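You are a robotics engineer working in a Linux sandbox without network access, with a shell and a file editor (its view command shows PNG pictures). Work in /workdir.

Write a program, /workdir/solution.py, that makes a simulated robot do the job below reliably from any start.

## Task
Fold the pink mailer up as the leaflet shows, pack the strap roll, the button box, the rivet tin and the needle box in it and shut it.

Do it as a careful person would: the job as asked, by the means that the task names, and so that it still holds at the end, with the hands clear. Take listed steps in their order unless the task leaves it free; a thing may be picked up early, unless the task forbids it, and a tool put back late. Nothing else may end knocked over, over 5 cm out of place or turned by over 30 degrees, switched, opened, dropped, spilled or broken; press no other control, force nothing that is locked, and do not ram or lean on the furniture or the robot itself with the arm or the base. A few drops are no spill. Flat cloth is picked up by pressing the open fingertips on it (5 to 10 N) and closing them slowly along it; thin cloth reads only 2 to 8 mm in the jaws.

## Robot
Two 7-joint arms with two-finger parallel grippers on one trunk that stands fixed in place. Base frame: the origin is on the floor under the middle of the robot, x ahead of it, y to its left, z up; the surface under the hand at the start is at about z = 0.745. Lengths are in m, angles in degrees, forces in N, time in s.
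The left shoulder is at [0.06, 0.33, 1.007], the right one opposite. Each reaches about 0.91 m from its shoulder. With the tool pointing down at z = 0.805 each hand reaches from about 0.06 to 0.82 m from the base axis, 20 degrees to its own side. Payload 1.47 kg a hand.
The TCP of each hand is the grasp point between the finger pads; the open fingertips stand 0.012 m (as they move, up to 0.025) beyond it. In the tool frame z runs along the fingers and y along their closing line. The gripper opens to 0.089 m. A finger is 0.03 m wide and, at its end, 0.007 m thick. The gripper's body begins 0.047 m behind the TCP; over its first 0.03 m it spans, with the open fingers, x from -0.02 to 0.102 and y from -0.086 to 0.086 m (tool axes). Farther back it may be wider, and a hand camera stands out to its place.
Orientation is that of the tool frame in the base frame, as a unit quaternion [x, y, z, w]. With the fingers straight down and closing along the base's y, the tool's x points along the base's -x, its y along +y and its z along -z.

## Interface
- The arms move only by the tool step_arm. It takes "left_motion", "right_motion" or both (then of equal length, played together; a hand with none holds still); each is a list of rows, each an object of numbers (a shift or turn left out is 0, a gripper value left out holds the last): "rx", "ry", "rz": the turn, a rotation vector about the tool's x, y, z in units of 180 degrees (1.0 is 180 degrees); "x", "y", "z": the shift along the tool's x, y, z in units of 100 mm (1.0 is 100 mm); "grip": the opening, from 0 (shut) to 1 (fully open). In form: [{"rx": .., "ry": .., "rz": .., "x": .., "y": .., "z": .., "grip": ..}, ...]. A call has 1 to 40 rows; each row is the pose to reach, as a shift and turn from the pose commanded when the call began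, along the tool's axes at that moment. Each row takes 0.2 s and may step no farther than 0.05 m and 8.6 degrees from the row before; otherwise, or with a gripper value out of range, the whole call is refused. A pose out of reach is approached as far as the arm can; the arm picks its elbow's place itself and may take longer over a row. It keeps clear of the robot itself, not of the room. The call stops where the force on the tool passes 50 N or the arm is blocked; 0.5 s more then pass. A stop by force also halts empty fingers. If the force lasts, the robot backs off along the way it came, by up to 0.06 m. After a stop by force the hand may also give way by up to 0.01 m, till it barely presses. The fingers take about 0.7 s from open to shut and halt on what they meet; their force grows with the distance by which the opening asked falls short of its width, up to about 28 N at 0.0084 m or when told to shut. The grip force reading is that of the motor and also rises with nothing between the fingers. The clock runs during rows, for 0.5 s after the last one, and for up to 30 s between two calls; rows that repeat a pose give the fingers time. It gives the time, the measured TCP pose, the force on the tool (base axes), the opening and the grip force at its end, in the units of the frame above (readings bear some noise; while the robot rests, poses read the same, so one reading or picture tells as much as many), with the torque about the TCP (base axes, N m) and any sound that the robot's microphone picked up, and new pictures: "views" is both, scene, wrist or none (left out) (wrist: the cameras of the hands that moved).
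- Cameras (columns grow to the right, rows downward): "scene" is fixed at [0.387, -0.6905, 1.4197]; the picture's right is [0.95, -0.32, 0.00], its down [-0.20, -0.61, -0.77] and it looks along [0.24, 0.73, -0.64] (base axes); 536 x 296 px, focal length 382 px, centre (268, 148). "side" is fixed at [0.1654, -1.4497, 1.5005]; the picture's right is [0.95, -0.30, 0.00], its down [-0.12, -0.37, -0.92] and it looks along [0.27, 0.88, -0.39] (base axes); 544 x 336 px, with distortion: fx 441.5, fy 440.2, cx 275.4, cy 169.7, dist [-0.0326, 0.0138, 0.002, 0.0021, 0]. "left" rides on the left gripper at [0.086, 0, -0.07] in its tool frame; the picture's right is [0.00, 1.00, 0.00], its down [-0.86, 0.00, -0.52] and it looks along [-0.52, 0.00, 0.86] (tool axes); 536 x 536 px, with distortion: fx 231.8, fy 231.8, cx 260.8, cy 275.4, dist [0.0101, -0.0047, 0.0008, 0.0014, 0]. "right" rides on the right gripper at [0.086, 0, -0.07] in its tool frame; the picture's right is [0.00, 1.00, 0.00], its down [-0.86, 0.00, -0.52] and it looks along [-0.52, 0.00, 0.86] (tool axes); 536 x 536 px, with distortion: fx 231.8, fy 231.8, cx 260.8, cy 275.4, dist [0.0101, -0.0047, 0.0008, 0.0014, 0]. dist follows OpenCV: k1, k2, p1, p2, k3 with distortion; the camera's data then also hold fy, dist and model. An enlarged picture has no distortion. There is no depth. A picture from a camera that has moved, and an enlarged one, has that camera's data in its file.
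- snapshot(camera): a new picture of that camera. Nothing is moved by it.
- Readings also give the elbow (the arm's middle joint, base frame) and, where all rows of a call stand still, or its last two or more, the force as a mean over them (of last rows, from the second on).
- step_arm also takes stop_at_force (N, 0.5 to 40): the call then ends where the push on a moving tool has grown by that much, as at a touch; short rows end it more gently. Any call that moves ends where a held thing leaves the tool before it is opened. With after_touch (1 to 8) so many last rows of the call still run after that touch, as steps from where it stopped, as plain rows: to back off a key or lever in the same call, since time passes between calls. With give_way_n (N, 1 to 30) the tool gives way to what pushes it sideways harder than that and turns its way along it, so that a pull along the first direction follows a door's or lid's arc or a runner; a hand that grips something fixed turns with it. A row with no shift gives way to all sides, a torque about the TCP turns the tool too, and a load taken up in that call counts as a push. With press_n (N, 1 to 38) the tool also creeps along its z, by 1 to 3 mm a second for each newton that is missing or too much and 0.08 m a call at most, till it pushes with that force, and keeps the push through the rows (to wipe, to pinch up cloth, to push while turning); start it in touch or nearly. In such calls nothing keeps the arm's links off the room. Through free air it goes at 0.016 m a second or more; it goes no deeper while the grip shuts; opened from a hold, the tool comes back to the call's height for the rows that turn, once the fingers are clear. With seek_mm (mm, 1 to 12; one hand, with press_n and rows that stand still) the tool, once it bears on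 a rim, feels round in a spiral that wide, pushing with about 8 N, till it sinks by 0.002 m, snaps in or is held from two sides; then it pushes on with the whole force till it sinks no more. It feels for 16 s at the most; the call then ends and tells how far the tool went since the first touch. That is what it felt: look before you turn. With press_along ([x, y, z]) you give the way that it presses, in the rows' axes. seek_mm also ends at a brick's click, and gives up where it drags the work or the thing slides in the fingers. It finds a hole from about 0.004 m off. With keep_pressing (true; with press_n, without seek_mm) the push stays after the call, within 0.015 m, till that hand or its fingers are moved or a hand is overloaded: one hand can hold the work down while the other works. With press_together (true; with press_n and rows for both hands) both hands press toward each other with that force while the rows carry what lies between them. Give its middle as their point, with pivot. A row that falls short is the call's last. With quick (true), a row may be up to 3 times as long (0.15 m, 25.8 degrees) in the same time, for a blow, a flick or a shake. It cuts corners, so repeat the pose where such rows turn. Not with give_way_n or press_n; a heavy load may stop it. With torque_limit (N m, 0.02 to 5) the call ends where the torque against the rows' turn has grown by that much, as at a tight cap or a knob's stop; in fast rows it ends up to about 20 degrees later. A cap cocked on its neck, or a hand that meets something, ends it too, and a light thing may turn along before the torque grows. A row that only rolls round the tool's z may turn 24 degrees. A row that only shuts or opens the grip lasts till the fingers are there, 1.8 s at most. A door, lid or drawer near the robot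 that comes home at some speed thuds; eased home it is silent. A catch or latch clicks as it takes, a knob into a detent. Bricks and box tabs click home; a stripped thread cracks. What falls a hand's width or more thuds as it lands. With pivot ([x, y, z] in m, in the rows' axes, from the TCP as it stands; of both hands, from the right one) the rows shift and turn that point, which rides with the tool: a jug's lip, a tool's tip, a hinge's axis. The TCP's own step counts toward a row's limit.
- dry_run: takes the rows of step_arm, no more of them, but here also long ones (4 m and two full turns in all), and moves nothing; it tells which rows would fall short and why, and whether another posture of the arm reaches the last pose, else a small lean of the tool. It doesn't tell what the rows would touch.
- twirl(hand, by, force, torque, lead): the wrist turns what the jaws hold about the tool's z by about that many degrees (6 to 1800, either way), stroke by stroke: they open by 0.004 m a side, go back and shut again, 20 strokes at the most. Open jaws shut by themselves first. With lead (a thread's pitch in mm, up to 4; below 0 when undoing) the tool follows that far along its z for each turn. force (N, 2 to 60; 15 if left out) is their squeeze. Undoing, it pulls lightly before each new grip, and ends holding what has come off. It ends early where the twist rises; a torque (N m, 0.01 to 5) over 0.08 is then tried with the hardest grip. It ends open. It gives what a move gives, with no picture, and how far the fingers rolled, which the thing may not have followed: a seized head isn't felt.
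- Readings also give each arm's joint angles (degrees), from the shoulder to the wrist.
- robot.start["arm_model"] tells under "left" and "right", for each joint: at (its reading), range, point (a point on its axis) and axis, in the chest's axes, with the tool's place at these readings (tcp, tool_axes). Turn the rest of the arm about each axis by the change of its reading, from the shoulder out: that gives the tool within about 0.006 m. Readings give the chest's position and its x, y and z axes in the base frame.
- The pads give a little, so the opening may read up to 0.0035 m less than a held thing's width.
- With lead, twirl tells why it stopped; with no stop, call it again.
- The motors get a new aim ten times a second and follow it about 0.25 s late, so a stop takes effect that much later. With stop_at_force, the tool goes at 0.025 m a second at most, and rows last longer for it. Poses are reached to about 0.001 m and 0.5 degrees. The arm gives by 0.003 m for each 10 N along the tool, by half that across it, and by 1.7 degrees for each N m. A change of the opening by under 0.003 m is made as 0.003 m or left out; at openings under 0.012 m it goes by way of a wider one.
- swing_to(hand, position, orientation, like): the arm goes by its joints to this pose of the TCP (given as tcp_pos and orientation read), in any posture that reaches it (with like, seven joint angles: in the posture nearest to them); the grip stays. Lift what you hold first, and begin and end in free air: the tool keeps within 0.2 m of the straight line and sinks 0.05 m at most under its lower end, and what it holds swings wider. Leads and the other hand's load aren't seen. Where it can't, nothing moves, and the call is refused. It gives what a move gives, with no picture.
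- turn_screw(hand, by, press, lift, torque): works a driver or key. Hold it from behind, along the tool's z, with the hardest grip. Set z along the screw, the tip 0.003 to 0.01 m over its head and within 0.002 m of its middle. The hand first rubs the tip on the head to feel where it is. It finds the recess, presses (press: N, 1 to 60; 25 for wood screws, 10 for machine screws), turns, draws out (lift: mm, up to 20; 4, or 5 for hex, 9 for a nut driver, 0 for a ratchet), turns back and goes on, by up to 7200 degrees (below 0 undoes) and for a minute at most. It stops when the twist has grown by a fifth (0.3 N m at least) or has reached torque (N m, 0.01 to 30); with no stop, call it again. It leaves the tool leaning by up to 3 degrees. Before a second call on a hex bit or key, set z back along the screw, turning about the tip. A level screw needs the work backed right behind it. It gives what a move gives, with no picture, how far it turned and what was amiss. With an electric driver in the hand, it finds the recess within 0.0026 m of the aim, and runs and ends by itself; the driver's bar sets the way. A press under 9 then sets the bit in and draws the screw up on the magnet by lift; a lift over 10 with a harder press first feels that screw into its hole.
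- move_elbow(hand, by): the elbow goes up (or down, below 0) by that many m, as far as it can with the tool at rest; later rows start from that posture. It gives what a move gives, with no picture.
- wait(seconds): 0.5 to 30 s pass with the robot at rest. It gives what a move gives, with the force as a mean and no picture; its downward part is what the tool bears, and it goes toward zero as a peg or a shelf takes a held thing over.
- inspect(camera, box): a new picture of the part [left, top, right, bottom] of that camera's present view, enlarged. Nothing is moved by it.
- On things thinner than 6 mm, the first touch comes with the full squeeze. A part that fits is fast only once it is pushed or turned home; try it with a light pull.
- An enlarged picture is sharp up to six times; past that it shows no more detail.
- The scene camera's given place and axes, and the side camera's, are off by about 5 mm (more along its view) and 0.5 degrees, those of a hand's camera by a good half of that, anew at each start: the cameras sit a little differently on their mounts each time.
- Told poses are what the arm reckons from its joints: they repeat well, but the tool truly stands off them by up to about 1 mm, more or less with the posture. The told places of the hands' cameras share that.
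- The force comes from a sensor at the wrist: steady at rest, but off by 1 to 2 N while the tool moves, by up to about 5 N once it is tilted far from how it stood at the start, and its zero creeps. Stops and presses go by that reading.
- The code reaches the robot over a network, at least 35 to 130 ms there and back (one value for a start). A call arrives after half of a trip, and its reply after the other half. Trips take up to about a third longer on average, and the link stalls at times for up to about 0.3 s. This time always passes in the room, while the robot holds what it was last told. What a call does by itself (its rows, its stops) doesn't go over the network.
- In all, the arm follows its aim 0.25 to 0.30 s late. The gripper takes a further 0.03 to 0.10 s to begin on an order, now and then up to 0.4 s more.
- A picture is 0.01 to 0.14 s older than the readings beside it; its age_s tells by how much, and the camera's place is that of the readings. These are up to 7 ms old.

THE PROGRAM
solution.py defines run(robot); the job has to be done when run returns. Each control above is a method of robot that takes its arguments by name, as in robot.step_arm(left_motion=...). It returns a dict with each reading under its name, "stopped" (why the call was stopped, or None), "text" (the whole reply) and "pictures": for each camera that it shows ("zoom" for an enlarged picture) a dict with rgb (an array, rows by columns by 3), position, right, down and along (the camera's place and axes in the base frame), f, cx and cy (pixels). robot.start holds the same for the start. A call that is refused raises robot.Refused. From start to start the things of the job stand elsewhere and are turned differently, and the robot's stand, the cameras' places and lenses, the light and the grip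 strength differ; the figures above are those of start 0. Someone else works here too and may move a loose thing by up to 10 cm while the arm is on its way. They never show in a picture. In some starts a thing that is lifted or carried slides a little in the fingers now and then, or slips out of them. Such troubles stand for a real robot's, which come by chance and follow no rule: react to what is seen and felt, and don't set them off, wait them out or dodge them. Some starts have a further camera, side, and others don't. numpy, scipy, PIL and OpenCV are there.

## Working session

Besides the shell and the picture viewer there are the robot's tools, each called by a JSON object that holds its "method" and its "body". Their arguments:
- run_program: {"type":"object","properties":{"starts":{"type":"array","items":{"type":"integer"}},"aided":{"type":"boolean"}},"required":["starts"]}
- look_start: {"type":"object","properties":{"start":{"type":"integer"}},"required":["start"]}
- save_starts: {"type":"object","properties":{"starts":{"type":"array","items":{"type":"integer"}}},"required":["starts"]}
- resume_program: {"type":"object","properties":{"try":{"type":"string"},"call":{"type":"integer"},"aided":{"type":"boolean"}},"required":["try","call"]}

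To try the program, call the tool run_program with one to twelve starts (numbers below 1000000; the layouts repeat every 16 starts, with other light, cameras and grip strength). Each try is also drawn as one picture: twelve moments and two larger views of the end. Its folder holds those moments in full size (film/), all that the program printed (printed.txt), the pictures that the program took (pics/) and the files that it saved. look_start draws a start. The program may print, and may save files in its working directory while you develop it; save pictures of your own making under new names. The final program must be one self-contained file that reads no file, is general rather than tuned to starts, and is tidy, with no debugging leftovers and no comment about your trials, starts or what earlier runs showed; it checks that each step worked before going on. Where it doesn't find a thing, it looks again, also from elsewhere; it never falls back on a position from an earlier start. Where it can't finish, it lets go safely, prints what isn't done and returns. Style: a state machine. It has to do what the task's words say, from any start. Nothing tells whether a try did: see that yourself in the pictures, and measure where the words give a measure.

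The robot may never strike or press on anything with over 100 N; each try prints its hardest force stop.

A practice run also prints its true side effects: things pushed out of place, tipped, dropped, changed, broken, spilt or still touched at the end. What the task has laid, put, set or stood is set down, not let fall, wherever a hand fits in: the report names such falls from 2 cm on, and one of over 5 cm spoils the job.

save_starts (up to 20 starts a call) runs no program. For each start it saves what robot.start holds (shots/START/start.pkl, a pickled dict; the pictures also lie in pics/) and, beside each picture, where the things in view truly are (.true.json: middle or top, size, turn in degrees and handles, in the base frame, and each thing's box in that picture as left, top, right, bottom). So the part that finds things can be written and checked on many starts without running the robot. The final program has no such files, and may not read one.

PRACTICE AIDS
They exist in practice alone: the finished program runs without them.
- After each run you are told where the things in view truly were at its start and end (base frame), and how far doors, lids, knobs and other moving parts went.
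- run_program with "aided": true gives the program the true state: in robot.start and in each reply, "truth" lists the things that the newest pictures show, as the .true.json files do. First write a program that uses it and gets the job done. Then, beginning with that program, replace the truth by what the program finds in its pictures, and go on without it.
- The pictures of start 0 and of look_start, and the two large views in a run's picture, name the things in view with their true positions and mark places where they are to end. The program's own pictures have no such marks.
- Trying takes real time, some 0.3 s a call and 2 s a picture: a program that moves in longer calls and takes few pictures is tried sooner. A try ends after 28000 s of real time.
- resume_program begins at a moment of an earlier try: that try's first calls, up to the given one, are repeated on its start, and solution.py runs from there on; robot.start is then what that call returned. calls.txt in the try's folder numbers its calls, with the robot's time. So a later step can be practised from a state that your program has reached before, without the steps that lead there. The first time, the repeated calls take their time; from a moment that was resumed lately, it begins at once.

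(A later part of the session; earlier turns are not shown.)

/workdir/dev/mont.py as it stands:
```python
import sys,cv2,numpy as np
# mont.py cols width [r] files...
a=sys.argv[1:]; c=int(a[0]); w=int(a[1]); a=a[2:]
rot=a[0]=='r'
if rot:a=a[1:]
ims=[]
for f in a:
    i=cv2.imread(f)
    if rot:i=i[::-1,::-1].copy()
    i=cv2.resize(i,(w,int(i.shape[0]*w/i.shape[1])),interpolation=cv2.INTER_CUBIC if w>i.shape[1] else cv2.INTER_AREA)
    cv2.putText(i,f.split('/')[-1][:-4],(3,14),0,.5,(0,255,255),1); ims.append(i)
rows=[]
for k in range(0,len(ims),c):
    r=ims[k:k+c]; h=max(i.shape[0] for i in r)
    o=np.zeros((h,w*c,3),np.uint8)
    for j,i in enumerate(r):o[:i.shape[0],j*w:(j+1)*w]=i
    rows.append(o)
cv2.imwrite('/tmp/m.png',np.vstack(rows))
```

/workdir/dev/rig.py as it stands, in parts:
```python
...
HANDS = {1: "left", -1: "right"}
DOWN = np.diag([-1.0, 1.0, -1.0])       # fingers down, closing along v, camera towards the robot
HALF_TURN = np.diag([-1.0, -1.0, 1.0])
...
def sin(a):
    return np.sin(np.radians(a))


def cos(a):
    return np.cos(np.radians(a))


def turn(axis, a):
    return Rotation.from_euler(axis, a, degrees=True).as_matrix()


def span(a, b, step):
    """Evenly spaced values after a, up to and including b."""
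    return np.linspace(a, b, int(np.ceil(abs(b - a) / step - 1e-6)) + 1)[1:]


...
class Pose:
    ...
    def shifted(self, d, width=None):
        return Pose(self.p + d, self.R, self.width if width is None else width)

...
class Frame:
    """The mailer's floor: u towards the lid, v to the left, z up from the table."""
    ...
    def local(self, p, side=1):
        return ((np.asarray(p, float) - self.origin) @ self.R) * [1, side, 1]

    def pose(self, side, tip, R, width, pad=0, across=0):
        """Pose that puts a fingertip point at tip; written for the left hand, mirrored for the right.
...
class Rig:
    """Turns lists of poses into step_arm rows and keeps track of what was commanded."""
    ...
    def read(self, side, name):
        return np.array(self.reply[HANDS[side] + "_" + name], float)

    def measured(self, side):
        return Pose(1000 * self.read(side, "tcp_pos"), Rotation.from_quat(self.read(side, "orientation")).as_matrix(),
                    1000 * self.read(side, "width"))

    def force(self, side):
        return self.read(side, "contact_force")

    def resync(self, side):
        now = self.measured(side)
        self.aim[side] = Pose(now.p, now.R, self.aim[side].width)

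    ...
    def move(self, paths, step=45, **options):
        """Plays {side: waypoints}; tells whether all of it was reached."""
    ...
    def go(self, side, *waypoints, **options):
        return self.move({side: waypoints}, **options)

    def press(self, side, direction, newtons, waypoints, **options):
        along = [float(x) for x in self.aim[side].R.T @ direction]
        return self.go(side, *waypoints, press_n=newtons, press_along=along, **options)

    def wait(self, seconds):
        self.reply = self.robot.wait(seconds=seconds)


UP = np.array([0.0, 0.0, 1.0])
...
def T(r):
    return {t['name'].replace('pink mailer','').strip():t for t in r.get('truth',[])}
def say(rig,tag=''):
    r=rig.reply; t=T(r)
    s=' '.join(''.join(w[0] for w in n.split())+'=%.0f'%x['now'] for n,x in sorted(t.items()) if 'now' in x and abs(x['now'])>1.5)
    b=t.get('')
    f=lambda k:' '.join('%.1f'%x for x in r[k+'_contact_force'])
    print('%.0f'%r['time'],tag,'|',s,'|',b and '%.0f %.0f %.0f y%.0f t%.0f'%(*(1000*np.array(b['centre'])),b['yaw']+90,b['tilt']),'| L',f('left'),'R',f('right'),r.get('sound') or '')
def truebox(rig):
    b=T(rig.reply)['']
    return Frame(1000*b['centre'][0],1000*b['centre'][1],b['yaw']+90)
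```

{"method": "run_program", "body": {"starts": [0], "aided": true}}

```text
start 0: the program ran to its end; ended at 9 s after 74 calls; force stops 0; side effects: none; picture: runs/015_start0/film.png
truly, at the start (base frame, m): pink mailer middle [0.556, 0.065, 0.746], turned -90.0 degrees; strap roll middle [0.654, 0.399, 0.76], turned -93.0 degrees; pink mailer inside top [0.56, 0.065, 0.748], turned -90.0 degrees; button box middle [0.565, 0.408, 0.759], turned -99.0 degrees; rivet tin middle [0.653, -0.275, 0.759], turned -88.0 degrees; needle box middle [0.563, -0.274, 0.758], turned -93.0 degrees; pink mailer left front ear middle [0.464, 0.188, 0.746], turned to -0.0 degrees (shut 90.0, open 0.0); pink mailer front wall middle [0.463, 0.065, 0.746], turned to 0.0 degrees (shut 90.0, open 0.0); pink mailer left outer wall middle [0.556, 0.195, 0.746], turned to 0.0 degrees (shut 90.0, open 0.0); pink mailer left wall top middle [0.556, 0.23, 0.746], turned to 0.0 degrees (shut 90.0, open 0.0); pink mailer right front ear middle [0.464, -0.057, 0.746], turned to -0.0 degrees (shut 90.0, open 0.0); pink mailer left inner wall middle [0.556, 0.264, 0.746], turned to 0.0 degrees (shut 90.0, open 0.0); pink mailer right inner wall middle [0.555, -0.134, 0.746], turned to 0.0 degrees (shut 90.0, open 0.0); pink mailer right wall top middle [0.556, -0.1, 0.746], turned to 0.0 degrees (shut 90.0, open 0.0); pink mailer right outer wall middle [0.556, -0.065, 0.746], turned to 0.0 degrees (shut 90.0, open 0.0); pink mailer left back ear middle [0.647, 0.187, 0.746], turned to 0.0 degrees (shut 90.0, open 0.0)
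truly, at the end (base frame, m): pink mailer middle [0.556, 0.065, 0.746], turned -90.0 degrees; strap roll middle [0.654, 0.399, 0.76], turned -93.0 degrees; pink mailer inside top [0.56, 0.065, 0.748], turned -90.0 degrees; button box middle [0.565, 0.408, 0.759], turned -99.0 degrees; rivet tin middle [0.653, -0.275, 0.759], turned -88.0 degrees; needle box middle [0.563, -0.274, 0.758], turned -93.0 degrees; pink mailer left front ear middle [0.464, 0.188, 0.746], turned to -0.0 degrees (shut 90.0, open 0.0); pink mailer left outer wall middle [0.556, 0.195, 0.746], turned to 0.0 degrees (shut 90.0, open 0.0); pink mailer front wall middle [0.463, 0.065, 0.746], turned to 0.0 degrees (shut 90.0, open 0.0); pink mailer left wall top middle [0.556, 0.23, 0.746], turned to 0.0 degrees (shut 90.0, open 0.0); pink mailer left inner wall middle [0.556, 0.264, 0.746], turned to 0.0 degrees (shut 90.0, open 0.0); pink mailer left back ear middle [0.647, 0.187, 0.746], turned to 0.0 degrees (shut 90.0, open 0.0); pink mailer back wall middle [0.649, 0.065, 0.746], turned to -0.0 degrees (shut 90.0, open 0.0); pink mailer right front ear middle [0.464, -0.057, 0.746], turned to -0.0 degrees (shut 90.0, open 0.0); pink mailer right outer wall middle [0.556, -0.065, 0.746], turned to 0.0 degrees (shut 90.0, open 0.0); pink mailer left lid wing middle [0.741, 0.175, 0.746], turned to 0.0 degrees (shut 90.0, open 0.0)
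truly, parts that move: pink mailer left front ear turns from 90 (shut) to 0 (open) degrees: -0 at the start, -0 to -0 on the way, -0 at the end; pink mailer front wall turns from 90 (shut) to 0 (open) degrees: 0 at the start, 0 to 0 on the way, 0 at the end; pink mailer left outer wall turns from 90 (shut) to 0 (open) degrees: 0 at the start, 0 to 0 on the way, 0 at the end; pink mailer left wall top turns from 90 (shut) to 0 (open) degrees: 0 at the start, 0 to 0 on the way, 0 at the end; pink mailer right front ear turns from 90 (shut) to 0 (open) degrees: -0 at the start, -0 to -0 on the way, -0 at the end; pink mailer left inner wall turns from 90 (shut) to 0 (open) degrees: 0 at the start, 0 to 0 on the way, 0 at the end; pink mailer right inner wall turns from 90 (shut) to 0 (open) degrees: 0 at the start, 0 to 0 on the way, 0 at the end; pink mailer right wall top turns from 90 (shut) to 0 (open) degrees: 0 at the start, 0 to 0 on the way, 0 at the end
time: 6.0
left_tcp_pos: [0.4998, 0.1497, 0.9495]
left_orientation: [1.0, -0.001, 0.0, 0.0]
left_contact_force: [0.0, 0.0, 0.5]
left_torque: [0.0, 0.0, 0.01]
left_width: 0.0888
left_grasp_force: 0.0
left_joint angles: [51.8, 2.4, -29.9, 117.5, 1.4, 60.5, 21.1]
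left_elbow: [0.116, 0.301, 1.298]
right_tcp_pos: [0.3997, -0.4205, 1.0503]
right_orientation: [0.0, 1.0, 0.0, 0.0]
right_contact_force: [0.2, 0.0, 0.1]
right_torque: [0.01, 0.02, 0.0]
right_width: 0.0888
right_grasp_force: 0.1
right_joint angles: [59.5, -49.2, -50.1, 124.5, -35.5, 91.7, -159.7]
right_elbow: [-0.0071, -0.5228, 1.224]
chest position: [0.0001, -0.0001, 1.0071]
chest axes: [[1.0, 0.0, 0.0], [0.0, 1.0, 0.0], [0.0, 0.0, 1.0]]
every row is in reach ['stopped', 'text', 'every row is in reach', 'truth', 'pictures']
35 -20  380,-150: 380,-70: 380,0: 380,80: 440,-150:4,4 440,-70:4,4 440,0:4,4 440,80: 500,-150:3,3 500,-70:3,3 500,0:4,4 500,80:4,4
every row is in reach
every row is in reach
every row is in reach
35 0  380,-150: 380,-70: 380,0: 380,80: 440,-150: 440,-70: 440,0: 440,80: 500,-150:4,4 500,-70: 500,0: 500,80:
35 20  380,-150: 380,-70: 380,0: 380,80: 440,-150: 440,-70: 440,0: 440,80: 500,-150: 500,-70: 500,0: 500,80:
45 -20  380,-150:4,4 380,-70:4,4 380,0: 380,80: 440,-150:3,3 440,-70:4,4 440,0:4,4 440,80:4,4 500,-150:3,3 500,-70:3,3 500,0:3,3 500,80:4,4
45 0  380,-150: 380,-70: 380,0: 380,80: 440,-150: 440,-70: 440,0: 440,80: 500,-150:4,4 500,-70:4,4 500,0:4,4 500,80:4,4
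45 20  380,-150: 380,-70: 380,0: 380,80:13,13 440,-150: 440,-70: 440,0: 440,80: 500,-150: 500,-70: 500,0: 500,80:
```

```bash
cd /workdir; cat > dev/t2.py <<'E'
SLANT=35
def ear_pose(box, s, e, th, ga, width, be=SLANT, r0=34, a0=34, under=True):
    r=np.array([e*cos(th),0,sin(th)]); m=np.array([-e*sin(th),0,cos(th)]); V=np.array([0,1.,0])
    a=cos(ga)*V+sin(ga)*m; n=-sin(ga)*V+cos(ga)*m
    z=-(cos(be)*a+sin(be)*r); R=np.column_stack([np.cross(-n,z),-n,z])
    if e>0: R=R@HALF_TURN
    off=(max(width,3)/2-1.5) if under else 0
    return box.pose(s,np.array([e*61.5,95,1.5])+r0*r+a0*a+off*n,R,width)
def gam(th): return np.interp(th,[0,30,90,145],[50,35,10,-22])
def hold(rig,s,box,u,v,lean=15,n=20,R=None):
    R=turn('x',-lean)@DOWN
    P=lambda z:box.pose(s,[u,v,z+7*sin(lean)],R,0)
    rig.go(s,P(90),P(10))
    rig.go(s,P(-3),step=3,stop_at_force=3)
    rig.press(s,-UP,n,[rig.aim[s]]*4,keep_pressing=True); say(rig,'hold')
def unhold(rig,s,dz=30):
    rig.resync(s); rig.go(s,rig.aim[s].shifted(dz*UP))
def lift_edge(rig,s,box,u,hinge,L,flip,top,N=5):
    R=turn('x',-7)@DOWN; pad=1
    if flip: R=R@HALF_TURN; pad=-1
    P=lambda v,z:box.pose(s,[u,v,z],R,44,pad)
    rig.go(s,P(hinge+L+6,90),P(hinge+L+6,8))
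    rig.go(s,P(hinge+L+6,-4),step=2,stop_at_force=2); say(rig,'table')
    d=box.local(rig.aim[s].p,s)-box.local(P(hinge+L+6,0).p,s); print('   touch',d.round(1))
    inward=box.R@[0,-s,0]
    rig.press(s,inward,N,[rig.aim[s].shifted(.3*UP)]*6); say(rig,'edge')
    a=rig.aim[s]; print('   edge',(box.local(a.p,s)-box.local(P(hinge+L,0).p,s)).round(1))
    rig.press(s,inward,N,[a.shifted(L*sin(g)*UP+L*(1-cos(g))*inward) for g in span(0,top,top/8)]); say(rig,'lifted')
    print('   at',(box.local(rig.aim[s].p,s)-box.local(P(0,0).p,s)).round(1))
def pinch(rig,s,box,e):
    lift_edge(rig,s,box,e*88,95,56.5,e>0,30)
    box=truebox(rig)
    rig.go(s,ear_pose(box,s,e,0,50,44),step=8); say(rig,'fork')
    rig.go(s,*[ear_pose(box,s,e,0,50,w) for w in(33,22,14,0,0)]); say(rig,'pinch'); print('   w',rig.measured(s).width,rig.read(s,'grasp_force'))
    return box
def run(robot):
    rig=Rig(robot)
    box=truebox(rig); s=-1
    rig.move({-s:[box.pose(-s,[20,80,200],DOWN,0)],s:[box.pose(s,[-88,140,200],DOWN,44)]})
    hold(rig,-s,box,20,50)
    box=pinch(rig,s,truebox(rig),-1)
    unhold(rig,-s,40)
    goal=Frame(475,box.origin[1]-10,0)
    rig.move({s:[ear_pose(goal,s,-1,0,50,0)],-s:[goal.pose(-s,[35,50,40],turn('x',-15)@DOWN,0)]},step=15); say(rig,'moved')
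    box=goal
    hold(rig,-s,box,35,50)
    for a,b in((0,30),(30,90),(90,145)):
        rig.go(s,*[ear_pose(box,s,-1,t,gam(t),0) for t in span(a,b,6)],views='scene' if b==145 else 'none'); say(rig,b)
    rig.wait(6)
    rig.go(s,*[ear_pose(box,s,-1,t,gam(t)*(t-88)/57,0) for t in span(145,88,7)]); say(rig,88)
    rig.go(s,ear_pose(box,s,-1,88,0,30,under=False))
    a=rig.aim[s]; rig.go(s,a.shifted(-70*a.R[:,2])); say(rig,'off')
    rig.go(s,box.pose(s,[-30,200,200],turn('x',-15)@DOWN,0)); unhold(rig,-s,150)
    box=truebox(rig); s=-s
    rig.go(s,box.pose(s,[0,200,200],DOWN,44))
    p=box.pose(s,[88,160,120],DOWN@HALF_TURN,44)
    rig.reply=robot.swing_to(hand=HANDS[s],position=list(p.p/1000),orientation=list(Rotation.from_matrix(p.R).as_quat()),like=[70,-20,-40,115,-15,75,37]); rig.resync(s)
    hold(rig,-s,box,-5,50)
    robot.snapshot(camera=HANDS[s])
    box=pinch(rig,s,truebox(rig),1)
    for a,b in((0,30),(30,60)):
        rig.go(s,*[ear_pose(box,s,1,t,gam(t),0) for t in span(a,b,6)]); say(rig,b)
    unhold(rig,-s,90)
    rig.go(-s,box.pose(-s,[-30,300,200],turn('x',-15)@DOWN,0),views='scene'); say(rig,'away')
    for a,b in((60,90),(90,120),(120,145)):
        rig.go(s,*[ear_pose(box,s,1,t,gam(t),0) for t in span(a,b,6)],views='scene' if b==145 else 'none'); say(rig,b); print(rig.read(s,'joint angles'))
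    rig.wait(6)
    rig.go(s,*[ear_pose(box,s,1,t,gam(t)*(t-88)/57,0) for t in span(145,88,7)]); say(rig,88)
    rig.go(s,ear_pose(box,s,1,88,0,30,under=False))
    a=rig.aim[s]; rig.go(s,a.shifted(-70*a.R[:,2]),views='scene'); say(rig,'off')
E
cat dev/rig.py dev/t2.py > solution.py
```

```text
(no output)
```

{"method": "run_program", "body": {"starts": [0], "aided": true}}

```text
start 0: the program ran to its end; ended at 94 s after 47 calls; force stops 0; side effects: none; picture: runs/016_start0/film.png
truly, at the start (base frame, m): pink mailer middle [0.556, 0.065, 0.746], turned -90.0 degrees; strap roll middle [0.654, 0.399, 0.76], turned -93.0 degrees; pink mailer inside top [0.56, 0.065, 0.748], turned -90.0 degrees; button box middle [0.565, 0.408, 0.759], turned -99.0 degrees; rivet tin middle [0.653, -0.275, 0.759], turned -88.0 degrees; needle box middle [0.563, -0.274, 0.758], turned -93.0 degrees; pink mailer left front ear middle [0.464, 0.188, 0.746], turned to -0.0 degrees (shut 90.0, open 0.0); pink mailer front wall middle [0.463, 0.065, 0.746], turned to 0.0 degrees (shut 90.0, open 0.0); pink mailer left outer wall middle [0.556, 0.195, 0.746], turned to 0.0 degrees (shut 90.0, open 0.0); pink mailer left wall top middle [0.556, 0.23, 0.746], turned to 0.0 degrees (shut 90.0, open 0.0); pink mailer right front ear middle [0.464, -0.057, 0.746], turned to -0.0 degrees (shut 90.0, open 0.0); pink mailer left inner wall middle [0.556, 0.264, 0.746], turned to 0.0 degrees (shut 90.0, open 0.0); pink mailer right inner wall middle [0.555, -0.134, 0.746], turned to 0.0 degrees (shut 90.0, open 0.0); pink mailer right wall top middle [0.556, -0.1, 0.746], turned to 0.0 degrees (shut 90.0, open 0.0); pink mailer right outer wall middle [0.556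, -0.065, 0.746], turned to 0.0 degrees (shut 90.0, open 0.0); pink mailer left back ear middle [0.647, 0.187, 0.746], turned to 0.0 degrees (shut 90.0, open 0.0)
truly, at the end (base frame, m): pink mailer middle [0.559, 0.065, 0.747], turned -90.0 degrees; strap roll middle [0.654, 0.399, 0.76], turned -93.0 degrees; pink mailer inside top [0.563, 0.064, 0.748], turned -90.0 degrees; button box middle [0.565, 0.408, 0.759], turned -99.0 degrees; rivet tin middle [0.653, -0.275, 0.759], turned -88.0 degrees; needle box middle [0.563, -0.274, 0.758], turned -93.0 degrees; pink mailer left inner wall middle [0.559, 0.264, 0.747], turned to -0.0 degrees (shut 90.0, open 0.0); pink mailer left wall top middle [0.559, 0.229, 0.747], turned to -0.0 degrees (shut 90.0, open 0.0); pink mailer left back ear middle [0.651, 0.187, 0.748], turned to 4.0 degrees (shut 90.0, open 0.0); pink mailer left outer wall middle [0.559, 0.195, 0.747], turned to 0.0 degrees (shut 90.0, open 0.0); trim tray middle [0.61, 0.404, 0.75], turned -96.0 degrees; pink mailer left lid wing middle [0.744, 0.174, 0.747], turned to 0.0 degrees (shut 90.0, open 0.0); pink mailer left front ear middle [0.467, 0.187, 0.747], turned to 0.0 degrees (shut 90.0, open 0.0); pink mailer back wall middle [0.652, 0.064, 0.747], turned to 0.0 degrees (shut 90.0, open 0.0); notions tray middle [0.608, -0.274, 0.75], turned -90.0 degrees; pink mailer right inner wall middle [0.558, -0.135, 0.747], turned to -0.0 degrees (shut 90.0, open 0.0)
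truly, parts that move: pink mailer left front ear turns from 90 (shut) to 0 (open) degrees: -0 at the start, -0 to -0 on the way, 0 at the end; pink mailer front wall turns from 90 (shut) to 0 (open) degrees: 0 at the start, 0 to 0.1 on the way, 0.1 at the end; pink mailer left outer wall turns from 90 (shut) to 0 (open) degrees: 0 at the start, 0 to 0 on the way, 0 at the end; pink mailer left wall top turns from 90 (shut) to 0 (open) degrees: 0 at the start, 0 to 0 on the way, -0 at the end; pink mailer right front ear turns from 90 (shut) to 0 (open) degrees: -0 at the start, -0 to -0 on the way, 0 at the end; pink mailer left inner wall turns from 90 (shut) to 0 (open) degrees: 0 at the start, 0 to 0 on the way, -0 at the end; pink mailer right inner wall turns from 90 (shut) to 0 (open) degrees: 0 at the start, 0 to 0 on the way, -0 at the end; pink mailer right wall top turns from 90 (shut) to 0 (open) degrees: 0 at the start, 0 to 0 on the way, -0 at the end
 table |  | 557 64 746 y0 t0 | L -7.0 2.9 20.3 R -0.4 0.0 0.1 
   touch [-1.   1.5  0.7]
12 edge |  | 557 64 746 y0 t0 | L -6.5 2.7 19.7 R -1.2 -3.2 4.7 
   edge [ 0.4 -1.3  2.5]
14 lifted |  | 557 64 746 y0 t0 | L -6.6 2.6 20.0 R -0.1 0.2 -0.2 
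   at [ -0.8 128.   28.9]
16 fork |  | 557 64 746 y0 t0 | L -6.6 2.7 20.1 R -0.3 0.1 -0.3 
18 pinch |  | 558 64 746 y0 t0 | L -6.3 2.5 20.0 R 0.1 -0.1 0.0 
   w 0.0 22.6
21 moved |  | 557 65 747 y0 t0 | L -0.1 0.4 0.0 R -0.1 -0.1 0.1 
26 hold |  | 558 64 746 y0 t0 | L -7.6 2.9 20.5 R -0.2 -0.1 0.0 
28 30 |  | 558 64 746 y0 t0 | L -7.8 3.5 20.9 R -0.1 0.1 -0.3 
30 90 |  | 558 64 746 y0 t0 | L -7.2 3.1 20.8 R -0.2 0.1 0.0 
33 145 |  | 558 64 746 y0 t0 | L -6.5 2.2 19.8 R -0.2 0.2 -0.1 
42 88 |  | 559 64 746 y0 t0 | L -5.8 1.6 19.4 R 0.2 0.2 0.3 
45 off |  | 559 64 746 y0 t0 | L -5.8 1.9 19.6 R 0.0 0.3 -0.3 
61 hold |  | 559 65 746 y0 t0 | L 0.0 -0.2 -0.2 R -5.3 -6.4 19.7 
64 table |  | 559 65 746 y0 t0 | L 0.0 -0.4 -0.1 R -5.0 -6.0 19.8 
   touch [-0.7 -0.4 -0. ]
66 edge |  | 559 65 746 y0 t0 | L 0.8 5.1 0.2 R -5.0 -6.2 19.8 
   edge [ 0.4 -1.8  0.3]
68 lifted | lbe=4 | 559 65 746 y0 t0 | L 0.1 -0.5 -0.4 R -4.8 -6.0 19.8 
   at [ -0.2 138.3  28.6]
SHORT None ['left hand out of reach, approached as far as the arm can: row 6 (row 6: the arm is stretched; short by 0.006 m and 10.0 degrees)']
70 fork | lbe=4 | 559 65 746 y0 t0 | L -0.3 0.2 0.0 R -5.1 -6.4 19.8 
SHORT None ['left hand out of reach, approached as far as the arm can: row 1 (row 1: the arm is stretched; short by 0.004 m and 5.0 degrees)']
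71 pinch | lbe=4 | 559 65 746 y0 t0 | L 0.3 -0.2 0.1 R -5.0 -6.2 19.7 
   w 39.199999999999996 0.1
SHORT None ['left hand out of reach, approached as far as the arm can: row 1 (row 1: the arm is stretched; short by 0.008 m and 4.0 degrees)']
72 30 | lbe=4 | 559 65 746 y0 t0 | L 0.3 -0.3 -0.1 R -5.0 -6.0 19.7 
75 60 | lbe=4 | 559 65 746 y0 t0 | L 0.2 0.2 -0.2 R -4.6 -5.7 19.3 
78 away | lbe=4 | 559 65 747 y0 t0 | L 0.5 0.0 -0.5 R 0.6 -0.4 -0.4 
80 90 | lbe=4 | 559 65 747 y0 t0 | L 0.7 0.0 -0.5 R 0.1 -0.3 -0.1 
[ -47.4   48.4   49.3  112.9   36.4   36.4 -120.6]
81 120 | lbe=4 | 559 65 747 y0 t0 | L 0.1 0.5 -0.4 R -0.2 -0.1 -0.2 
[ -55.8   54.3   57.6  118.    29.4   28.4 -152.7]
83 145 | lbe=4 | 559 65 747 y0 t0 | L 0.7 0.2 -0.5 R 0.1 0.0 -0.1 
[ -64.8   62.9   65.3  127.5    3.2   12.3 -161.1]
92 88 | lbe=4 | 559 65 747 y0 t0 | L 0.4 0.3 -0.5 R 0.1 0.1 -0.3 
94 off | lbe=4 | 559 65 747 y0 t0 | L 0.1 0.4 -0.5 R 0.2 0.0 -0.3
```

```bash
cd /workdir; head -8 runs/016_start0/printed.txt; ls runs/016_start0/pics runs/016_start0/film | grep -v json; cat runs/016_start0/calls.txt | head -30 | tr '\n' ';'
```

```text
6 hold |  | 557 65 746 y0 t0 | L -7.3 3.2 20.4 R -0.1 -0.2 0.0 
10 table |  | 557 64 746 y0 t0 | L -7.0 2.9 20.3 R -0.4 0.0 0.1 
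   touch [-1.   1.5  0.7]
12 edge |  | 557 64 746 y0 t0 | L -6.5 2.7 19.7 R -1.2 -3.2 4.7 
   edge [ 0.4 -1.3  2.5]
14 lifted |  | 557 64 746 y0 t0 | L -6.6 2.6 20.0 R -0.1 0.2 -0.2 
   at [ -0.8 128.   28.9]
16 fork |  | 557 64 746 y0 t0 | L -6.6 2.7 20.1 R -0.3 0.1 -0.3 
runs/016_start0/film:
00_0s.png
01_12s.png
02_18s.png
03_30s.png
04_39s.png
05_45s.png
06_58s.png
07_64s.png
08_75s.png
09_83s.png
10_89s.png
11_94s.png

runs/016_start0/pics:
000_left.png
000_right.png
000_scene.png
000_side.png
023_scene.png
039_left.png
052_scene.png
055_scene.png
060_scene.png
1 1.5 s step_arm;2 3.3 s step_arm;3 4.9 s step_arm;4 6.3 s step_arm;5 8.6 s step_arm;6 10.3 s step_arm;7 12.0 s step_arm;8 14.2 s step_arm;9 16.4 s step_arm;10 17.9 s step_arm;11 18.9 s step_arm;12 21.4 s step_arm;13 22.9 s step_arm;14 24.6 s step_arm;15 26.0 s step_arm;16 27.6 s step_arm;17 30.2 s step_arm;18 32.8 s step_arm;19 39.3 s wait;20 41.9 s step_arm;21 43.0 s step_arm;22 44.8 s step_arm;23 47.9 s step_arm;24 49.5 s step_arm;25 50.8 s step_arm;26 55.0 s swing_to;27 57.8 s step_arm;28 59.5 s step_arm;29 60.9 s step_arm;30 61.0 s snapshot;
```

```bash
cd /workdir; cat > dev/t3.py <<'E'
def hold(rig,s,box,u,v,lean=15,n=20,R=None):
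    R=turn('x',-lean)@DOWN
    P=lambda z:box.pose(s,[u,v,z+7*sin(lean)],R,0)
    rig.go(s,P(90),P(10))
    rig.go(s,P(-3),step=3,stop_at_force=3)
    rig.press(s,-UP,n,[rig.aim[s]]*4,keep_pressing=True); say(rig,'hold')
def lift_edge(rig,s,box,u,hinge,L,name,top,N,w=80,tilt=3,dg=4):
    R=turn('x',-tilt)@DOWN; pad=1
    P=lambda v,z:box.pose(s,[u,v,z],R,w,pad)
    rig.go(s,P(hinge+L+5,60),P(hinge+L+5,8))
    rig.go(s,P(hinge+L+5,-4),step=2,stop_at_force=2)
    z0=box.local(P(0,0).p,s)
    def show(tag): print('  ',tag,T(rig.reply)[name]['now'],(box.local(rig.measured(s).p,s)-z0).round(1),rig.force(s),T(rig.reply)['']['centre'])
    show('touch')
    inward=box.R@[0,-s,0]
    rig.press(s,inward,N,[rig.aim[s].shifted(-.5*UP)]*6); show('edge')
    g0=0
    for g in span(0,top,dg):
        a=rig.aim[s]
        rad=cos(g0)*inward-sin(g0)*UP
        d=L*(sin(g)-sin(g0))*UP+L*(cos(g0)-cos(g))*inward
        rig.press(s,rad,N,[a.shifted(d/2),a.shifted(d)]); show(g); g0=g
        if g>5 and T(rig.reply)[name]['now']<g-8: break
    rig.go(s,rig.aim[s].shifted(-15*inward+10*UP)); show('off')
def run(robot):
    rig=Rig(robot)
    box=truebox(rig); s=1
    rig.move({-s:[box.pose(-s,[0,80,150],DOWN,0)],s:[box.pose(s,[-88,140,150],DOWN,80)]})
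    hold(rig,-s,box,0,50)
    lift_edge(rig,s,truebox(rig),-88,95,56.5,'left front ear',32,4)
    lift_edge(rig,s,truebox(rig),0,98,130,'left outer wall',24,4,dg=3)
    robot.snapshot(camera='left')
E
cat dev/rig.py dev/t3.py > solution.py
```

```text
(no output)
```

{"method": "run_program", "body": {"starts": [0], "aided": true}}

```text
start 0: the program ran to its end; ended at 32 s after 27 calls; force stops 0; side effects: order box is still touched; picture: runs/017_start0/film.png
truly, at the start (base frame, m): pink mailer middle [0.556, 0.065, 0.746], turned -90.0 degrees; strap roll middle [0.654, 0.399, 0.76], turned -93.0 degrees; pink mailer inside top [0.56, 0.065, 0.748], turned -90.0 degrees; button box middle [0.565, 0.408, 0.759], turned -99.0 degrees; rivet tin middle [0.653, -0.275, 0.759], turned -88.0 degrees; needle box middle [0.563, -0.274, 0.758], turned -93.0 degrees; pink mailer left front ear middle [0.464, 0.188, 0.746], turned to -0.0 degrees (shut 90.0, open 0.0); pink mailer front wall middle [0.463, 0.065, 0.746], turned to 0.0 degrees (shut 90.0, open 0.0); pink mailer left outer wall middle [0.556, 0.195, 0.746], turned to 0.0 degrees (shut 90.0, open 0.0); pink mailer left wall top middle [0.556, 0.23, 0.746], turned to 0.0 degrees (shut 90.0, open 0.0); pink mailer right front ear middle [0.464, -0.057, 0.746], turned to -0.0 degrees (shut 90.0, open 0.0); pink mailer left inner wall middle [0.556, 0.264, 0.746], turned to 0.0 degrees (shut 90.0, open 0.0); pink mailer right inner wall middle [0.555, -0.134, 0.746], turned to 0.0 degrees (shut 90.0, open 0.0); pink mailer right wall top middle [0.556, -0.1, 0.746], turned to 0.0 degrees (shut 90.0, open 0.0); pink mailer right outer wall middle [0.556, -0.065, 0.746],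 turned to 0.0 degrees (shut 90.0, open 0.0); pink mailer left back ear middle [0.647, 0.187, 0.746], turned to 0.0 degrees (shut 90.0, open 0.0)
truly, at the end (base frame, m): pink mailer middle [0.557, 0.066, 0.746], turned -90.0 degrees; strap roll middle [0.654, 0.399, 0.76], turned -93.0 degrees; pink mailer inside top [0.561, 0.066, 0.748], turned -90.0 degrees; button box middle [0.565, 0.408, 0.759], turned -99.0 degrees; rivet tin middle [0.653, -0.275, 0.759], turned -88.0 degrees; needle box middle [0.563, -0.274, 0.758], turned -93.0 degrees; pink mailer left inner wall middle [0.557, 0.265, 0.747], turned to -0.1 degrees (shut 90.0, open 0.0); pink mailer left wall top middle [0.557, 0.231, 0.747], turned to -0.3 degrees (shut 90.0, open 0.0); pink mailer right outer wall middle [0.558, -0.064, 0.747], turned to 0.0 degrees (shut 90.0, open 0.0); pink mailer left outer wall middle [0.557, 0.196, 0.747], turned to 0.2 degrees (shut 90.0, open 0.0); pink mailer right wall top middle [0.558, -0.099, 0.747], turned to -0.0 degrees (shut 90.0, open 0.0); pink mailer back wall middle [0.651, 0.066, 0.746], turned to 0.0 degrees (shut 90.0, open 0.0); pink mailer front wall middle [0.465, 0.066, 0.746], turned to 0.0 degrees (shut 90.0, open 0.0); pink mailer right back ear middle [0.649, -0.056, 0.747], turned to 0.0 degrees (shut 90.0, open 0.0); pink mailer right front ear middle [0.466, -0.056, 0.747], turned to 0.0 degrees (shut 90.0, open 0.0); pink mailer left front ear middle [0.466, 0.188, 0.751], turned to 9.4 degrees (shut 90.0, open 0.0)
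truly, parts that move: pink mailer left front ear turns from 90 (shut) to 0 (open) degrees: -0 at the start, -0 to 31.1 on the way, 9.4 at the end; pink mailer front wall turns from 90 (shut) to 0 (open) degrees: 0 at the start, 0 to 0 on the way, 0 at the end; pink mailer left outer wall turns from 90 (shut) to 0 (open) degrees: 0 at the start, 0 to 9.7 on the way, 0.2 at the end; pink mailer left wall top turns from 90 (shut) to 0 (open) degrees: 0 at the start, -0.3 to 8.4 on the way, -0.3 at the end; pink mailer right front ear turns from 90 (shut) to 0 (open) degrees: -0 at the start, -0 to -0 on the way, 0 at the end; pink mailer left inner wall turns from 90 (shut) to 0 (open) degrees: 0 at the start, -0.1 to 7.8 on the way, -0.1 at the end; pink mailer right inner wall turns from 90 (shut) to 0 (open) degrees: 0 at the start, 0 to 0 on the way, -0 at the end; pink mailer right wall top turns from 90 (shut) to 0 (open) degrees: 0 at the start, 0 to 0 on the way, -0 at the end
6 hold |  | 557 66 746 y0 t0 | L -0.1 0.0 -0.2 R -6.2 -5.1 20.7 
   touch -0.0 [ -0.7 157.1  -0.4] [ 0.1 -0.1  0.1] [0.557, 0.066, 0.746]
   edge -0.0 [ -0.3 151.4  -0.9] [-1.   3.6  2.7] [0.557, 0.066, 0.746]
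   4.0 2.5 [ -0.3 151.7   1.6] [0.1 3.2 0.6] [0.557, 0.066, 0.746]
   8.0 6.5 [ -0.3 151.    5.8] [-0.4  3.7  0.7] [0.557, 0.066, 0.746]
   12.0 10.8 [ -0.3 150.2   9.8] [0.9 4.5 0.6] [0.557, 0.066, 0.746]
   16.0 14.5 [ -0.2 149.6  13.6] [ 0.1  3.2 -0.4] [0.557, 0.066, 0.746]
   20.0 18.9 [ -0.2 147.9  17.7] [0.4 3.9 0.5] [0.557, 0.066, 0.746]
   24.0 23.2 [ -0.2 146.6  21.9] [0.5 4.  0.5] [0.557, 0.066, 0.746]
   28.0 27.0 [ -0.3 144.9  25. ] [0.4 4.2 1.2] [0.557, 0.066, 0.746]
   32.0 31.1 [ -0.2 142.8  28.6] [-0.4  4.   1.2] [0.557, 0.066, 0.746]
   off 9.4 [ -0.4 156.6  39.1] [-0.1 -0.4  0. ] [0.557, 0.066, 0.746]
   touch 0.0 [ -0.4 232.5  -0.6] [-0.1  0.1 -0.1] [0.557, 0.066, 0.746]
   edge 0.0 [  0.5 228.   -1.2] [-0.2  4.2  1.8] [0.557, 0.066, 0.746]
   3.0 1.6 [  0.4 227.9   5.6] [-0.4  3.8  0. ] [0.557, 0.066, 0.746]
   6.0 3.0 [  0.3 227.1  11.8] [0.  3.8 0.4] [0.557, 0.066, 0.746]
   9.0 4.4 [  0.5 226.2  18.8] [-0.7  3.6 -0.2] [0.557, 0.066, 0.746]
   12.0 6.1 [  0.4 224.6  25.5] [ 0.   3.1 -0.3] [0.557, 0.066, 0.746]
   15.0 7.9 [  0.3 222.6  32.2] [-0.9  3.6  0.1] [0.557, 0.066, 0.746]
   18.0 9.7 [  0.4 220.6  38.5] [0.3 3.1 0.4] [0.557, 0.066, 0.746]
   off 0.2 [ -0.4 234.1  48.6] [-0.2 -0.1  0.1] [0.557, 0.066, 0.746]
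```

```bash
cd /workdir; cat > dev/sk1.py <<'E'
SLANT=35
def ear_pose(box, s, e, th, ga, width, be=SLANT, r0=34, a0=34, under=True):
    r=np.array([e*cos(th),0,sin(th)]); m=np.array([-e*sin(th),0,cos(th)]); V=np.array([0,1.,0])
    a=cos(ga)*V+sin(ga)*m; n=-sin(ga)*V+cos(ga)*m
    z=-(cos(be)*a+sin(be)*r); R=np.column_stack([np.cross(-n,z),-n,z])
    if e>0: R=R@HALF_TURN
    off=(max(width,3)/2-1.5) if under else 0
    return box.pose(s,np.array([e*61.5,95,1.5])+r0*r+a0*a+off*n,R,width)
def gam(th): return np.interp(th,[0,30,90,145],[50,35,10,-22])
def hold(rig,s,box,u,v,lean=15,n=20,high=True):
    R=turn('x',-lean)@DOWN
    P=lambda z:box.pose(s,[u,v,z+7*sin(lean)],R,0)
    rig.go(s,*[P(90)]*high,P(9))
    rig.go(s,P(-3),step=3,stop_at_force=3)
    rig.press(s,-UP,n,[rig.aim[s]]*4,keep_pressing=True); say(rig,'hold')
def unhold(rig,s,dz=30):
    rig.resync(s); rig.go(s,rig.aim[s].shifted(dz*UP))
def lift_edge(rig,s,box,u,hinge,L,flip,top,N=4):
    R=turn('x',-3)@DOWN; pad=1
    if flip: R=R@HALF_TURN; pad=-1
    P=lambda v,z:box.pose(s,[u,v,z],R,80,pad)
    rig.go(s,P(hinge+L+5,90),P(hinge+L+5,6))
    rig.go(s,P(hinge+L+5,-4),step=2,stop_at_force=2)
    d=box.local(rig.aim[s].p,s)-box.local(P(hinge+L+5,0).p,s); print('   touch',d.round(1))
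    inward=box.R@[0,-s,0]
    rig.press(s,inward,N,[rig.aim[s].shifted(-.5*UP)]*5); say(rig,'edge')
    a=rig.aim[s]; print('   edge',(box.local(a.p,s)-box.local(P(hinge+L,0).p,s)).round(1))
    rig.press(s,cos(top/2)*inward-sin(top/2)*UP,N,[a.shifted(L*sin(g)*UP+L*(1-cos(g))*inward) for g in span(0,top,top/8)]); say(rig,'lifted')
    print('   at',(box.local(rig.aim[s].p,s)-box.local(P(0,0).p,s)).round(1))
    rig.go(s,rig.aim[s].shifted(-(L*(1-cos(top))+18)*inward),step=15); say(rig,'let go')
def pinch(rig,s,box,e):
    lift_edge(rig,s,box,e*88,95,56.5,e>0,52)
    box=truebox(rig)
    f=ear_pose(box,s,e,0,50,40); out=box.R@[0,s,0]
    rig.go(s,f.shifted(55*out+10*UP),f.shifted(52*out-11*UP))
    rig.go(s,f.shifted(18*out-11*UP),f,step=10); say(rig,'fork')
    rig.go(s,*[ear_pose(box,s,e,0,50,w) for w in(30,20,13,0,0)]); say(rig,'pinch'); print('   w',rig.measured(s).width,rig.read(s,'grasp_force'))
    return box
def walls(robot,rig,s):
    box=truebox(rig)
    rig.move({-s:[box.pose(-s,[25,80,150],DOWN,0)],s:[box.pose(s,[-88,120,150],DOWN,80)]})
    hold(rig,-s,box,25,50)
    box=pinch(rig,s,truebox(rig),-1)
    unhold(rig,-s,30)
    goal=Frame(472,box.origin[1]-5,0)
    rig.move({s:[ear_pose(goal,s,-1,0,50,0)],-s:[goal.pose(-s,[25,50,30],turn('x',-15)@DOWN,0)]},step=15); say(rig,'moved')
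    box=goal
    hold(rig,-s,box,25,50,high=False)
    for a,b in((0,30),(30,90),(90,145)):
        rig.go(s,*[ear_pose(box,s,-1,t,gam(t),0) for t in span(a,b,6)],views='scene' if b==145 else 'none'); say(rig,b)
    rig.wait(6)
    rig.go(s,*[ear_pose(box,s,-1,t,gam(t)*(t-88)/57,0) for t in span(145,88,7)]); say(rig,88)
    rig.go(s,ear_pose(box,s,-1,88,0,30,under=False))
    a=rig.aim[s]; rig.go(s,a.shifted(-70*a.R[:,2])); say(rig,'off')
    box=truebox(rig)
    p=box.pose(s,[88,130,150],DOWN@HALF_TURN,80)
    rig.go(s,box.pose(s,[-30,200,200],turn('x',-15)@DOWN,80))
    rig.reply=robot.swing_to(hand=HANDS[s],position=list(p.p/1000),orientation=list(Rotation.from_matrix(p.R).as_quat()),like=[70,-20,-40,115,-15,75,37]); rig.resync(s)
    robot.snapshot(camera=HANDS[s])
    box=pinch(rig,s,truebox(rig),1)
    for a,b in((0,30),(30,60)):
        rig.go(s,*[ear_pose(box,s,1,t,gam(t),0) for t in span(a,b,6)]); say(rig,b)
    unhold(rig,-s,90)
    rig.go(-s,box.pose(-s,[-30,300,200],turn('x',-15)@DOWN,0),views='scene'); say(rig,'away')
    for a,b in((60,90),(90,120),(120,145)):
        rig.go(s,*[ear_pose(box,s,1,t,gam(t),0) for t in span(a,b,6)],views='scene' if b==145 else 'none'); say(rig,b); print(rig.read(s,'joint angles'))
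    rig.wait(6)
    rig.go(s,*[ear_pose(box,s,1,t,gam(t)*(t-88)/57,0) for t in span(145,88,7)]); say(rig,88)
    rig.go(s,ear_pose(box,s,1,88,0,30,under=False))
    a=rig.aim[s]; rig.go(s,a.shifted(-70*a.R[:,2]),views='scene'); say(rig,'off')
E
cat > dev/t4.py <<'E'
def run(robot):
    walls(robot,Rig(robot),-1)
E
cat dev/rig.py dev/sk1.py dev/t4.py > solution.py
```

```text
(no output)
```

{"method": "run_program", "body": {"starts": [0], "aided": true}}

```text
start 0: the program ran to its end; ended at 89 s after 46 calls; force stops 0; side effects: none; picture: runs/018_start0/film.png
truly, at the start (base frame, m): pink mailer middle [0.556, 0.065, 0.746], turned -90.0 degrees; strap roll middle [0.654, 0.399, 0.76], turned -93.0 degrees; pink mailer inside top [0.56, 0.065, 0.748], turned -90.0 degrees; button box middle [0.565, 0.408, 0.759], turned -99.0 degrees; rivet tin middle [0.653, -0.275, 0.759], turned -88.0 degrees; needle box middle [0.563, -0.274, 0.758], turned -93.0 degrees; pink mailer left front ear middle [0.464, 0.188, 0.746], turned to -0.0 degrees (shut 90.0, open 0.0); pink mailer front wall middle [0.463, 0.065, 0.746], turned to 0.0 degrees (shut 90.0, open 0.0); pink mailer left outer wall middle [0.556, 0.195, 0.746], turned to 0.0 degrees (shut 90.0, open 0.0); pink mailer left wall top middle [0.556, 0.23, 0.746], turned to 0.0 degrees (shut 90.0, open 0.0); pink mailer right front ear middle [0.464, -0.057, 0.746], turned to -0.0 degrees (shut 90.0, open 0.0); pink mailer left inner wall middle [0.556, 0.264, 0.746], turned to 0.0 degrees (shut 90.0, open 0.0); pink mailer right inner wall middle [0.555, -0.134, 0.746], turned to 0.0 degrees (shut 90.0, open 0.0); pink mailer right wall top middle [0.556, -0.1, 0.746], turned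 to 0.0 degrees (shut 90.0, open 0.0); pink mailer right outer wall middle [0.556, -0.065, 0.746], turned to 0.0 degrees (shut 90.0, open 0.0); pink mailer left back ear middle [0.647, 0.187, 0.746], turned to 0.0 degrees (shut 90.0, open 0.0)
truly, at the end (base frame, m): pink mailer middle [0.47, 0.06, 0.746], turned -88.0 degrees; strap roll middle [0.654, 0.399, 0.76], turned -93.0 degrees; pink mailer inside top [0.474, 0.06, 0.748], turned -88.0 degrees; button box middle [0.565, 0.408, 0.759], turned -99.0 degrees; rivet tin middle [0.653, -0.275, 0.759], turned -88.0 degrees; needle box middle [0.563, -0.274, 0.758], turned -93.0 degrees; pink mailer right back ear middle [0.54, -0.06, 0.777], turned to 2.1 degrees (shut 90.0, open 0.0); pink mailer right lid wing middle [0.554, -0.048, 0.869], turned to 0.0 degrees (shut 90.0, open 0.0); pink mailer right inner wall middle [0.478, -0.139, 0.748], turned to -0.0 degrees (shut 90.0, open 0.0); pink mailer right wall top middle [0.477, -0.105, 0.747], turned to 0.0 degrees (shut 90.0, open 0.0); pink mailer right outer wall middle [0.475, -0.07, 0.747], turned to 0.6 degrees (shut 90.0, open 0.0); pink mailer right front ear middle [0.41, -0.065, 0.776], turned to -0.6 degrees (shut 90.0, open 0.0); notions tray middle [0.608, -0.274, 0.75], turned -90.0 degrees; pink mailer lid middle [0.549, 0.063, 0.868], turned to -0.1 degrees (shut 90.0, open 0.0); pink mailer back wall middle [0.536, 0.062, 0.778], turned to 81.9 degrees (shut 90.0, open 0.0); pink mailer left lid wing middle [0.544, 0.173, 0.869], turned to 0.1 degrees (shut 90.0, open 0.0)
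truly, parts that move: pink mailer left front ear turns from 90 (shut) to 0 (open) degrees: -0 at the start, -19.6 to -0 on the way, -7.8 at the end; pink mailer front wall turns from 90 (shut) to 0 (open) degrees: 0 at the start, 0 to 143.4 on the way, 83 at the end; pink mailer left outer wall turns from 90 (shut) to 0 (open) degrees: 0 at the start, 0 to 0.2 on the way, 0.1 at the end; pink mailer left wall top turns from 90 (shut) to 0 (open) degrees: 0 at the start, 0 to 0 on the way, 0 at the end; pink mailer right front ear turns from 90 (shut) to 0 (open) degrees: -0 at the start, -22.8 to 50.6 on the way, -0.6 at the end; pink mailer left inner wall turns from 90 (shut) to 0 (open) degrees: 0 at the start, 0 to 0 on the way, 0 at the end; pink mailer right inner wall turns from 90 (shut) to 0 (open) degrees: 0 at the start, 0 to 0 on the way, -0 at the end; pink mailer right wall top turns from 90 (shut) to 0 (open) degrees: 0 at the start, 0 to 0 on the way, 0 at the end
6 hold |  | 557 65 746 y0 t0 | L -7.6 3.1 20.0 R 0.0 -0.1 -0.3 
   touch [-1.1  0.   0.2]
11 edge |  | 557 65 746 y0 t0 | L -6.9 2.9 19.5 R 0.9 -3.7 2.3 
   edge [-0.6  0.5 -0.4]
13 lifted | rfe=51 | 557 65 746 y0 t0 | L -5.4 2.6 18.8 R 0.0 -2.0 0.9 
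   at [ -1.2 130.3  44.4]
14 let go | rfe=21 | 557 65 746 y0 t0 | L -5.3 2.7 18.9 R 0.0 -0.1 0.0 
19 fork | rfe=49 | 557 65 746 y0 t0 | L -6.0 2.2 20.2 R 0.1 -0.6 -1.3 
21 pinch | rfe=50 | 558 65 746 y0 t0 | L -4.9 2.1 19.7 R -0.7 -0.1 1.6 
   w 3.3 25.0
23 moved | rfe=50 | 472 61 747 y0 t0 | L 0.6 0.2 0.2 R -0.1 -0.4 0.6 
27 hold | rfe=50 | 473 61 746 y0 t0 | L -9.1 3.6 21.6 R 1.2 0.1 -0.1 
28 30 | fw=29 rfe=35 | 473 61 747 y0 t0 | L -6.3 0.8 20.5 R 1.6 0.7 -3.6 
31 90 | fw=89 rfe=10 | 473 61 747 y-1 t0 | L -5.1 1.4 19.7 R 0.6 -0.1 -2.5 
34 145 | fw=143 lfe=-16 rfe=-23 | 474 60 746 y0 t0 | L -3.9 0.9 19.2 R -0.5 -2.6 1.4 
43 88 | fw=87 lfe=-8 | 474 61 746 y0 t0 | L -3.3 1.0 18.6 R 2.1 -1.3 0.5 
45 off | fw=84 lfe=-8 | 474 61 746 y0 t0 | L -4.9 1.3 20.5 R -0.2 0.5 -0.1 
   touch [-0.5 -0.5  0.1]
56 edge | fw=84 lfe=-8 | 474 61 746 y0 t0 | L -4.0 0.2 20.4 R 0.4 -3.0 1.5 
   edge [ 0.5  1.1 -0.4]
58 lifted | fw=84 lfe=-8 rbe=52 | 474 61 746 y0 t0 | L -3.9 0.1 20.0 R 1.3 -2.6 1.2 
   at [  0.5 130.3  45.1]
60 let go | fw=84 lfe=-8 rbe=22 | 474 61 746 y0 t0 | L -4.0 0.2 20.4 R 0.1 0.1 -0.1 
64 fork | fw=84 lfe=-8 rbe=51 | 474 61 746 y0 t0 | L -3.7 -0.3 19.9 R 0.0 -1.9 -0.5 
66 pinch | fw=84 lfe=-8 rbe=50 | 475 61 746 y0 t0 | L -2.8 0.9 20.2 R 3.2 0.4 0.7 
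   w 3.3 25.7
67 30 | bw=30 fw=84 lfe=-8 rbe=35 | 475 61 746 y0 t0 | L -2.3 0.9 19.7 R 3.9 0.1 0.5 
69 60 | bw=60 fw=84 rbe=22 | 475 61 746 y0 t0 | L -2.7 0.9 19.9 R 2.9 -0.2 1.4 
73 away | bw=59 fw=84 rbe=22 | 473 62 747 y0 t0 | L 0.2 -0.4 -0.1 R -0.8 -0.1 0.7 
75 90 | bw=89 fw=84 rbe=10 | 474 62 747 y0 t0 | L -0.2 -0.3 0.1 R 0.2 0.0 2.2 
[ -31.    34.7   47.6  127.4   73.5   27.9 -139.6]
77 120 | bw=119 fw=83 rbe=-7 | 473 61 747 y1 t0 | L -0.1 -0.4 0.2 R 0.1 0.9 0.7 
[ -47.6   50.    66.5  131.8   64.8   10.5 -175. ]
78 145 | bw=141 fw=83 rbe=-21 | 473 62 747 y1 t1 | L 0.0 -0.2 0.1 R 1.0 -0.2 6.3 
[ -54.    63.    73.   141.5   30.6  -11.  -175.8]
87 88 | bw=88 fw=83 rbe=2 | 470 60 748 y2 t1 | L -0.1 -0.1 -0.4 R 0.0 0.7 0.5 
89 off | bw=82 rbe=2 | 470 60 746 y2 t0 | L -0.1 -0.1 0.0 R 0.2 0.4 -0.5
```

```bash
cd /workdir; head -14 runs/018_start0/printed.txt
```

```text
6 hold |  | 557 65 746 y0 t0 | L -7.6 3.1 20.0 R 0.0 -0.1 -0.3 
   touch [-1.1  0.   0.2]
11 edge |  | 557 65 746 y0 t0 | L -6.9 2.9 19.5 R 0.9 -3.7 2.3 
   edge [-0.6  0.5 -0.4]
13 lifted | rfe=51 | 557 65 746 y0 t0 | L -5.4 2.6 18.8 R 0.0 -2.0 0.9 
   at [ -1.2 130.3  44.4]
14 let go | rfe=21 | 557 65 746 y0 t0 | L -5.3 2.7 18.9 R 0.0 -0.1 0.0 
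19 fork | rfe=49 | 557 65 746 y0 t0 | L -6.0 2.2 20.2 R 0.1 -0.6 -1.3 
21 pinch | rfe=50 | 558 65 746 y0 t0 | L -4.9 2.1 19.7 R -0.7 -0.1 1.6 
   w 3.3 25.0
23 moved | rfe=50 | 472 61 747 y0 t0 | L 0.6 0.2 0.2 R -0.1 -0.4 0.6 
27 hold | rfe=50 | 473 61 746 y0 t0 | L -9.1 3.6 21.6 R 1.2 0.1 -0.1 
28 30 | fw=29 rfe=35 | 473 61 747 y0 t0 | L -6.3 0.8 20.5 R 1.6 0.7 -3.6 
31 90 | fw=89 rfe=10 | 473 61 747 y-1 t0 | L -5.1 1.4 19.7 R 0.6 -0.1 -2.5 
```

```bash
cd /workdir; ls runs/018_start0/pics | grep png; python3 dev/mont.py 2 760 runs/018_start0/pics/0[1-9]*_scene.png
```

```text
000_left.png
000_right.png
000_scene.png
000_side.png
025_scene.png
034_right.png
050_scene.png
053_scene.png
058_scene.png
```

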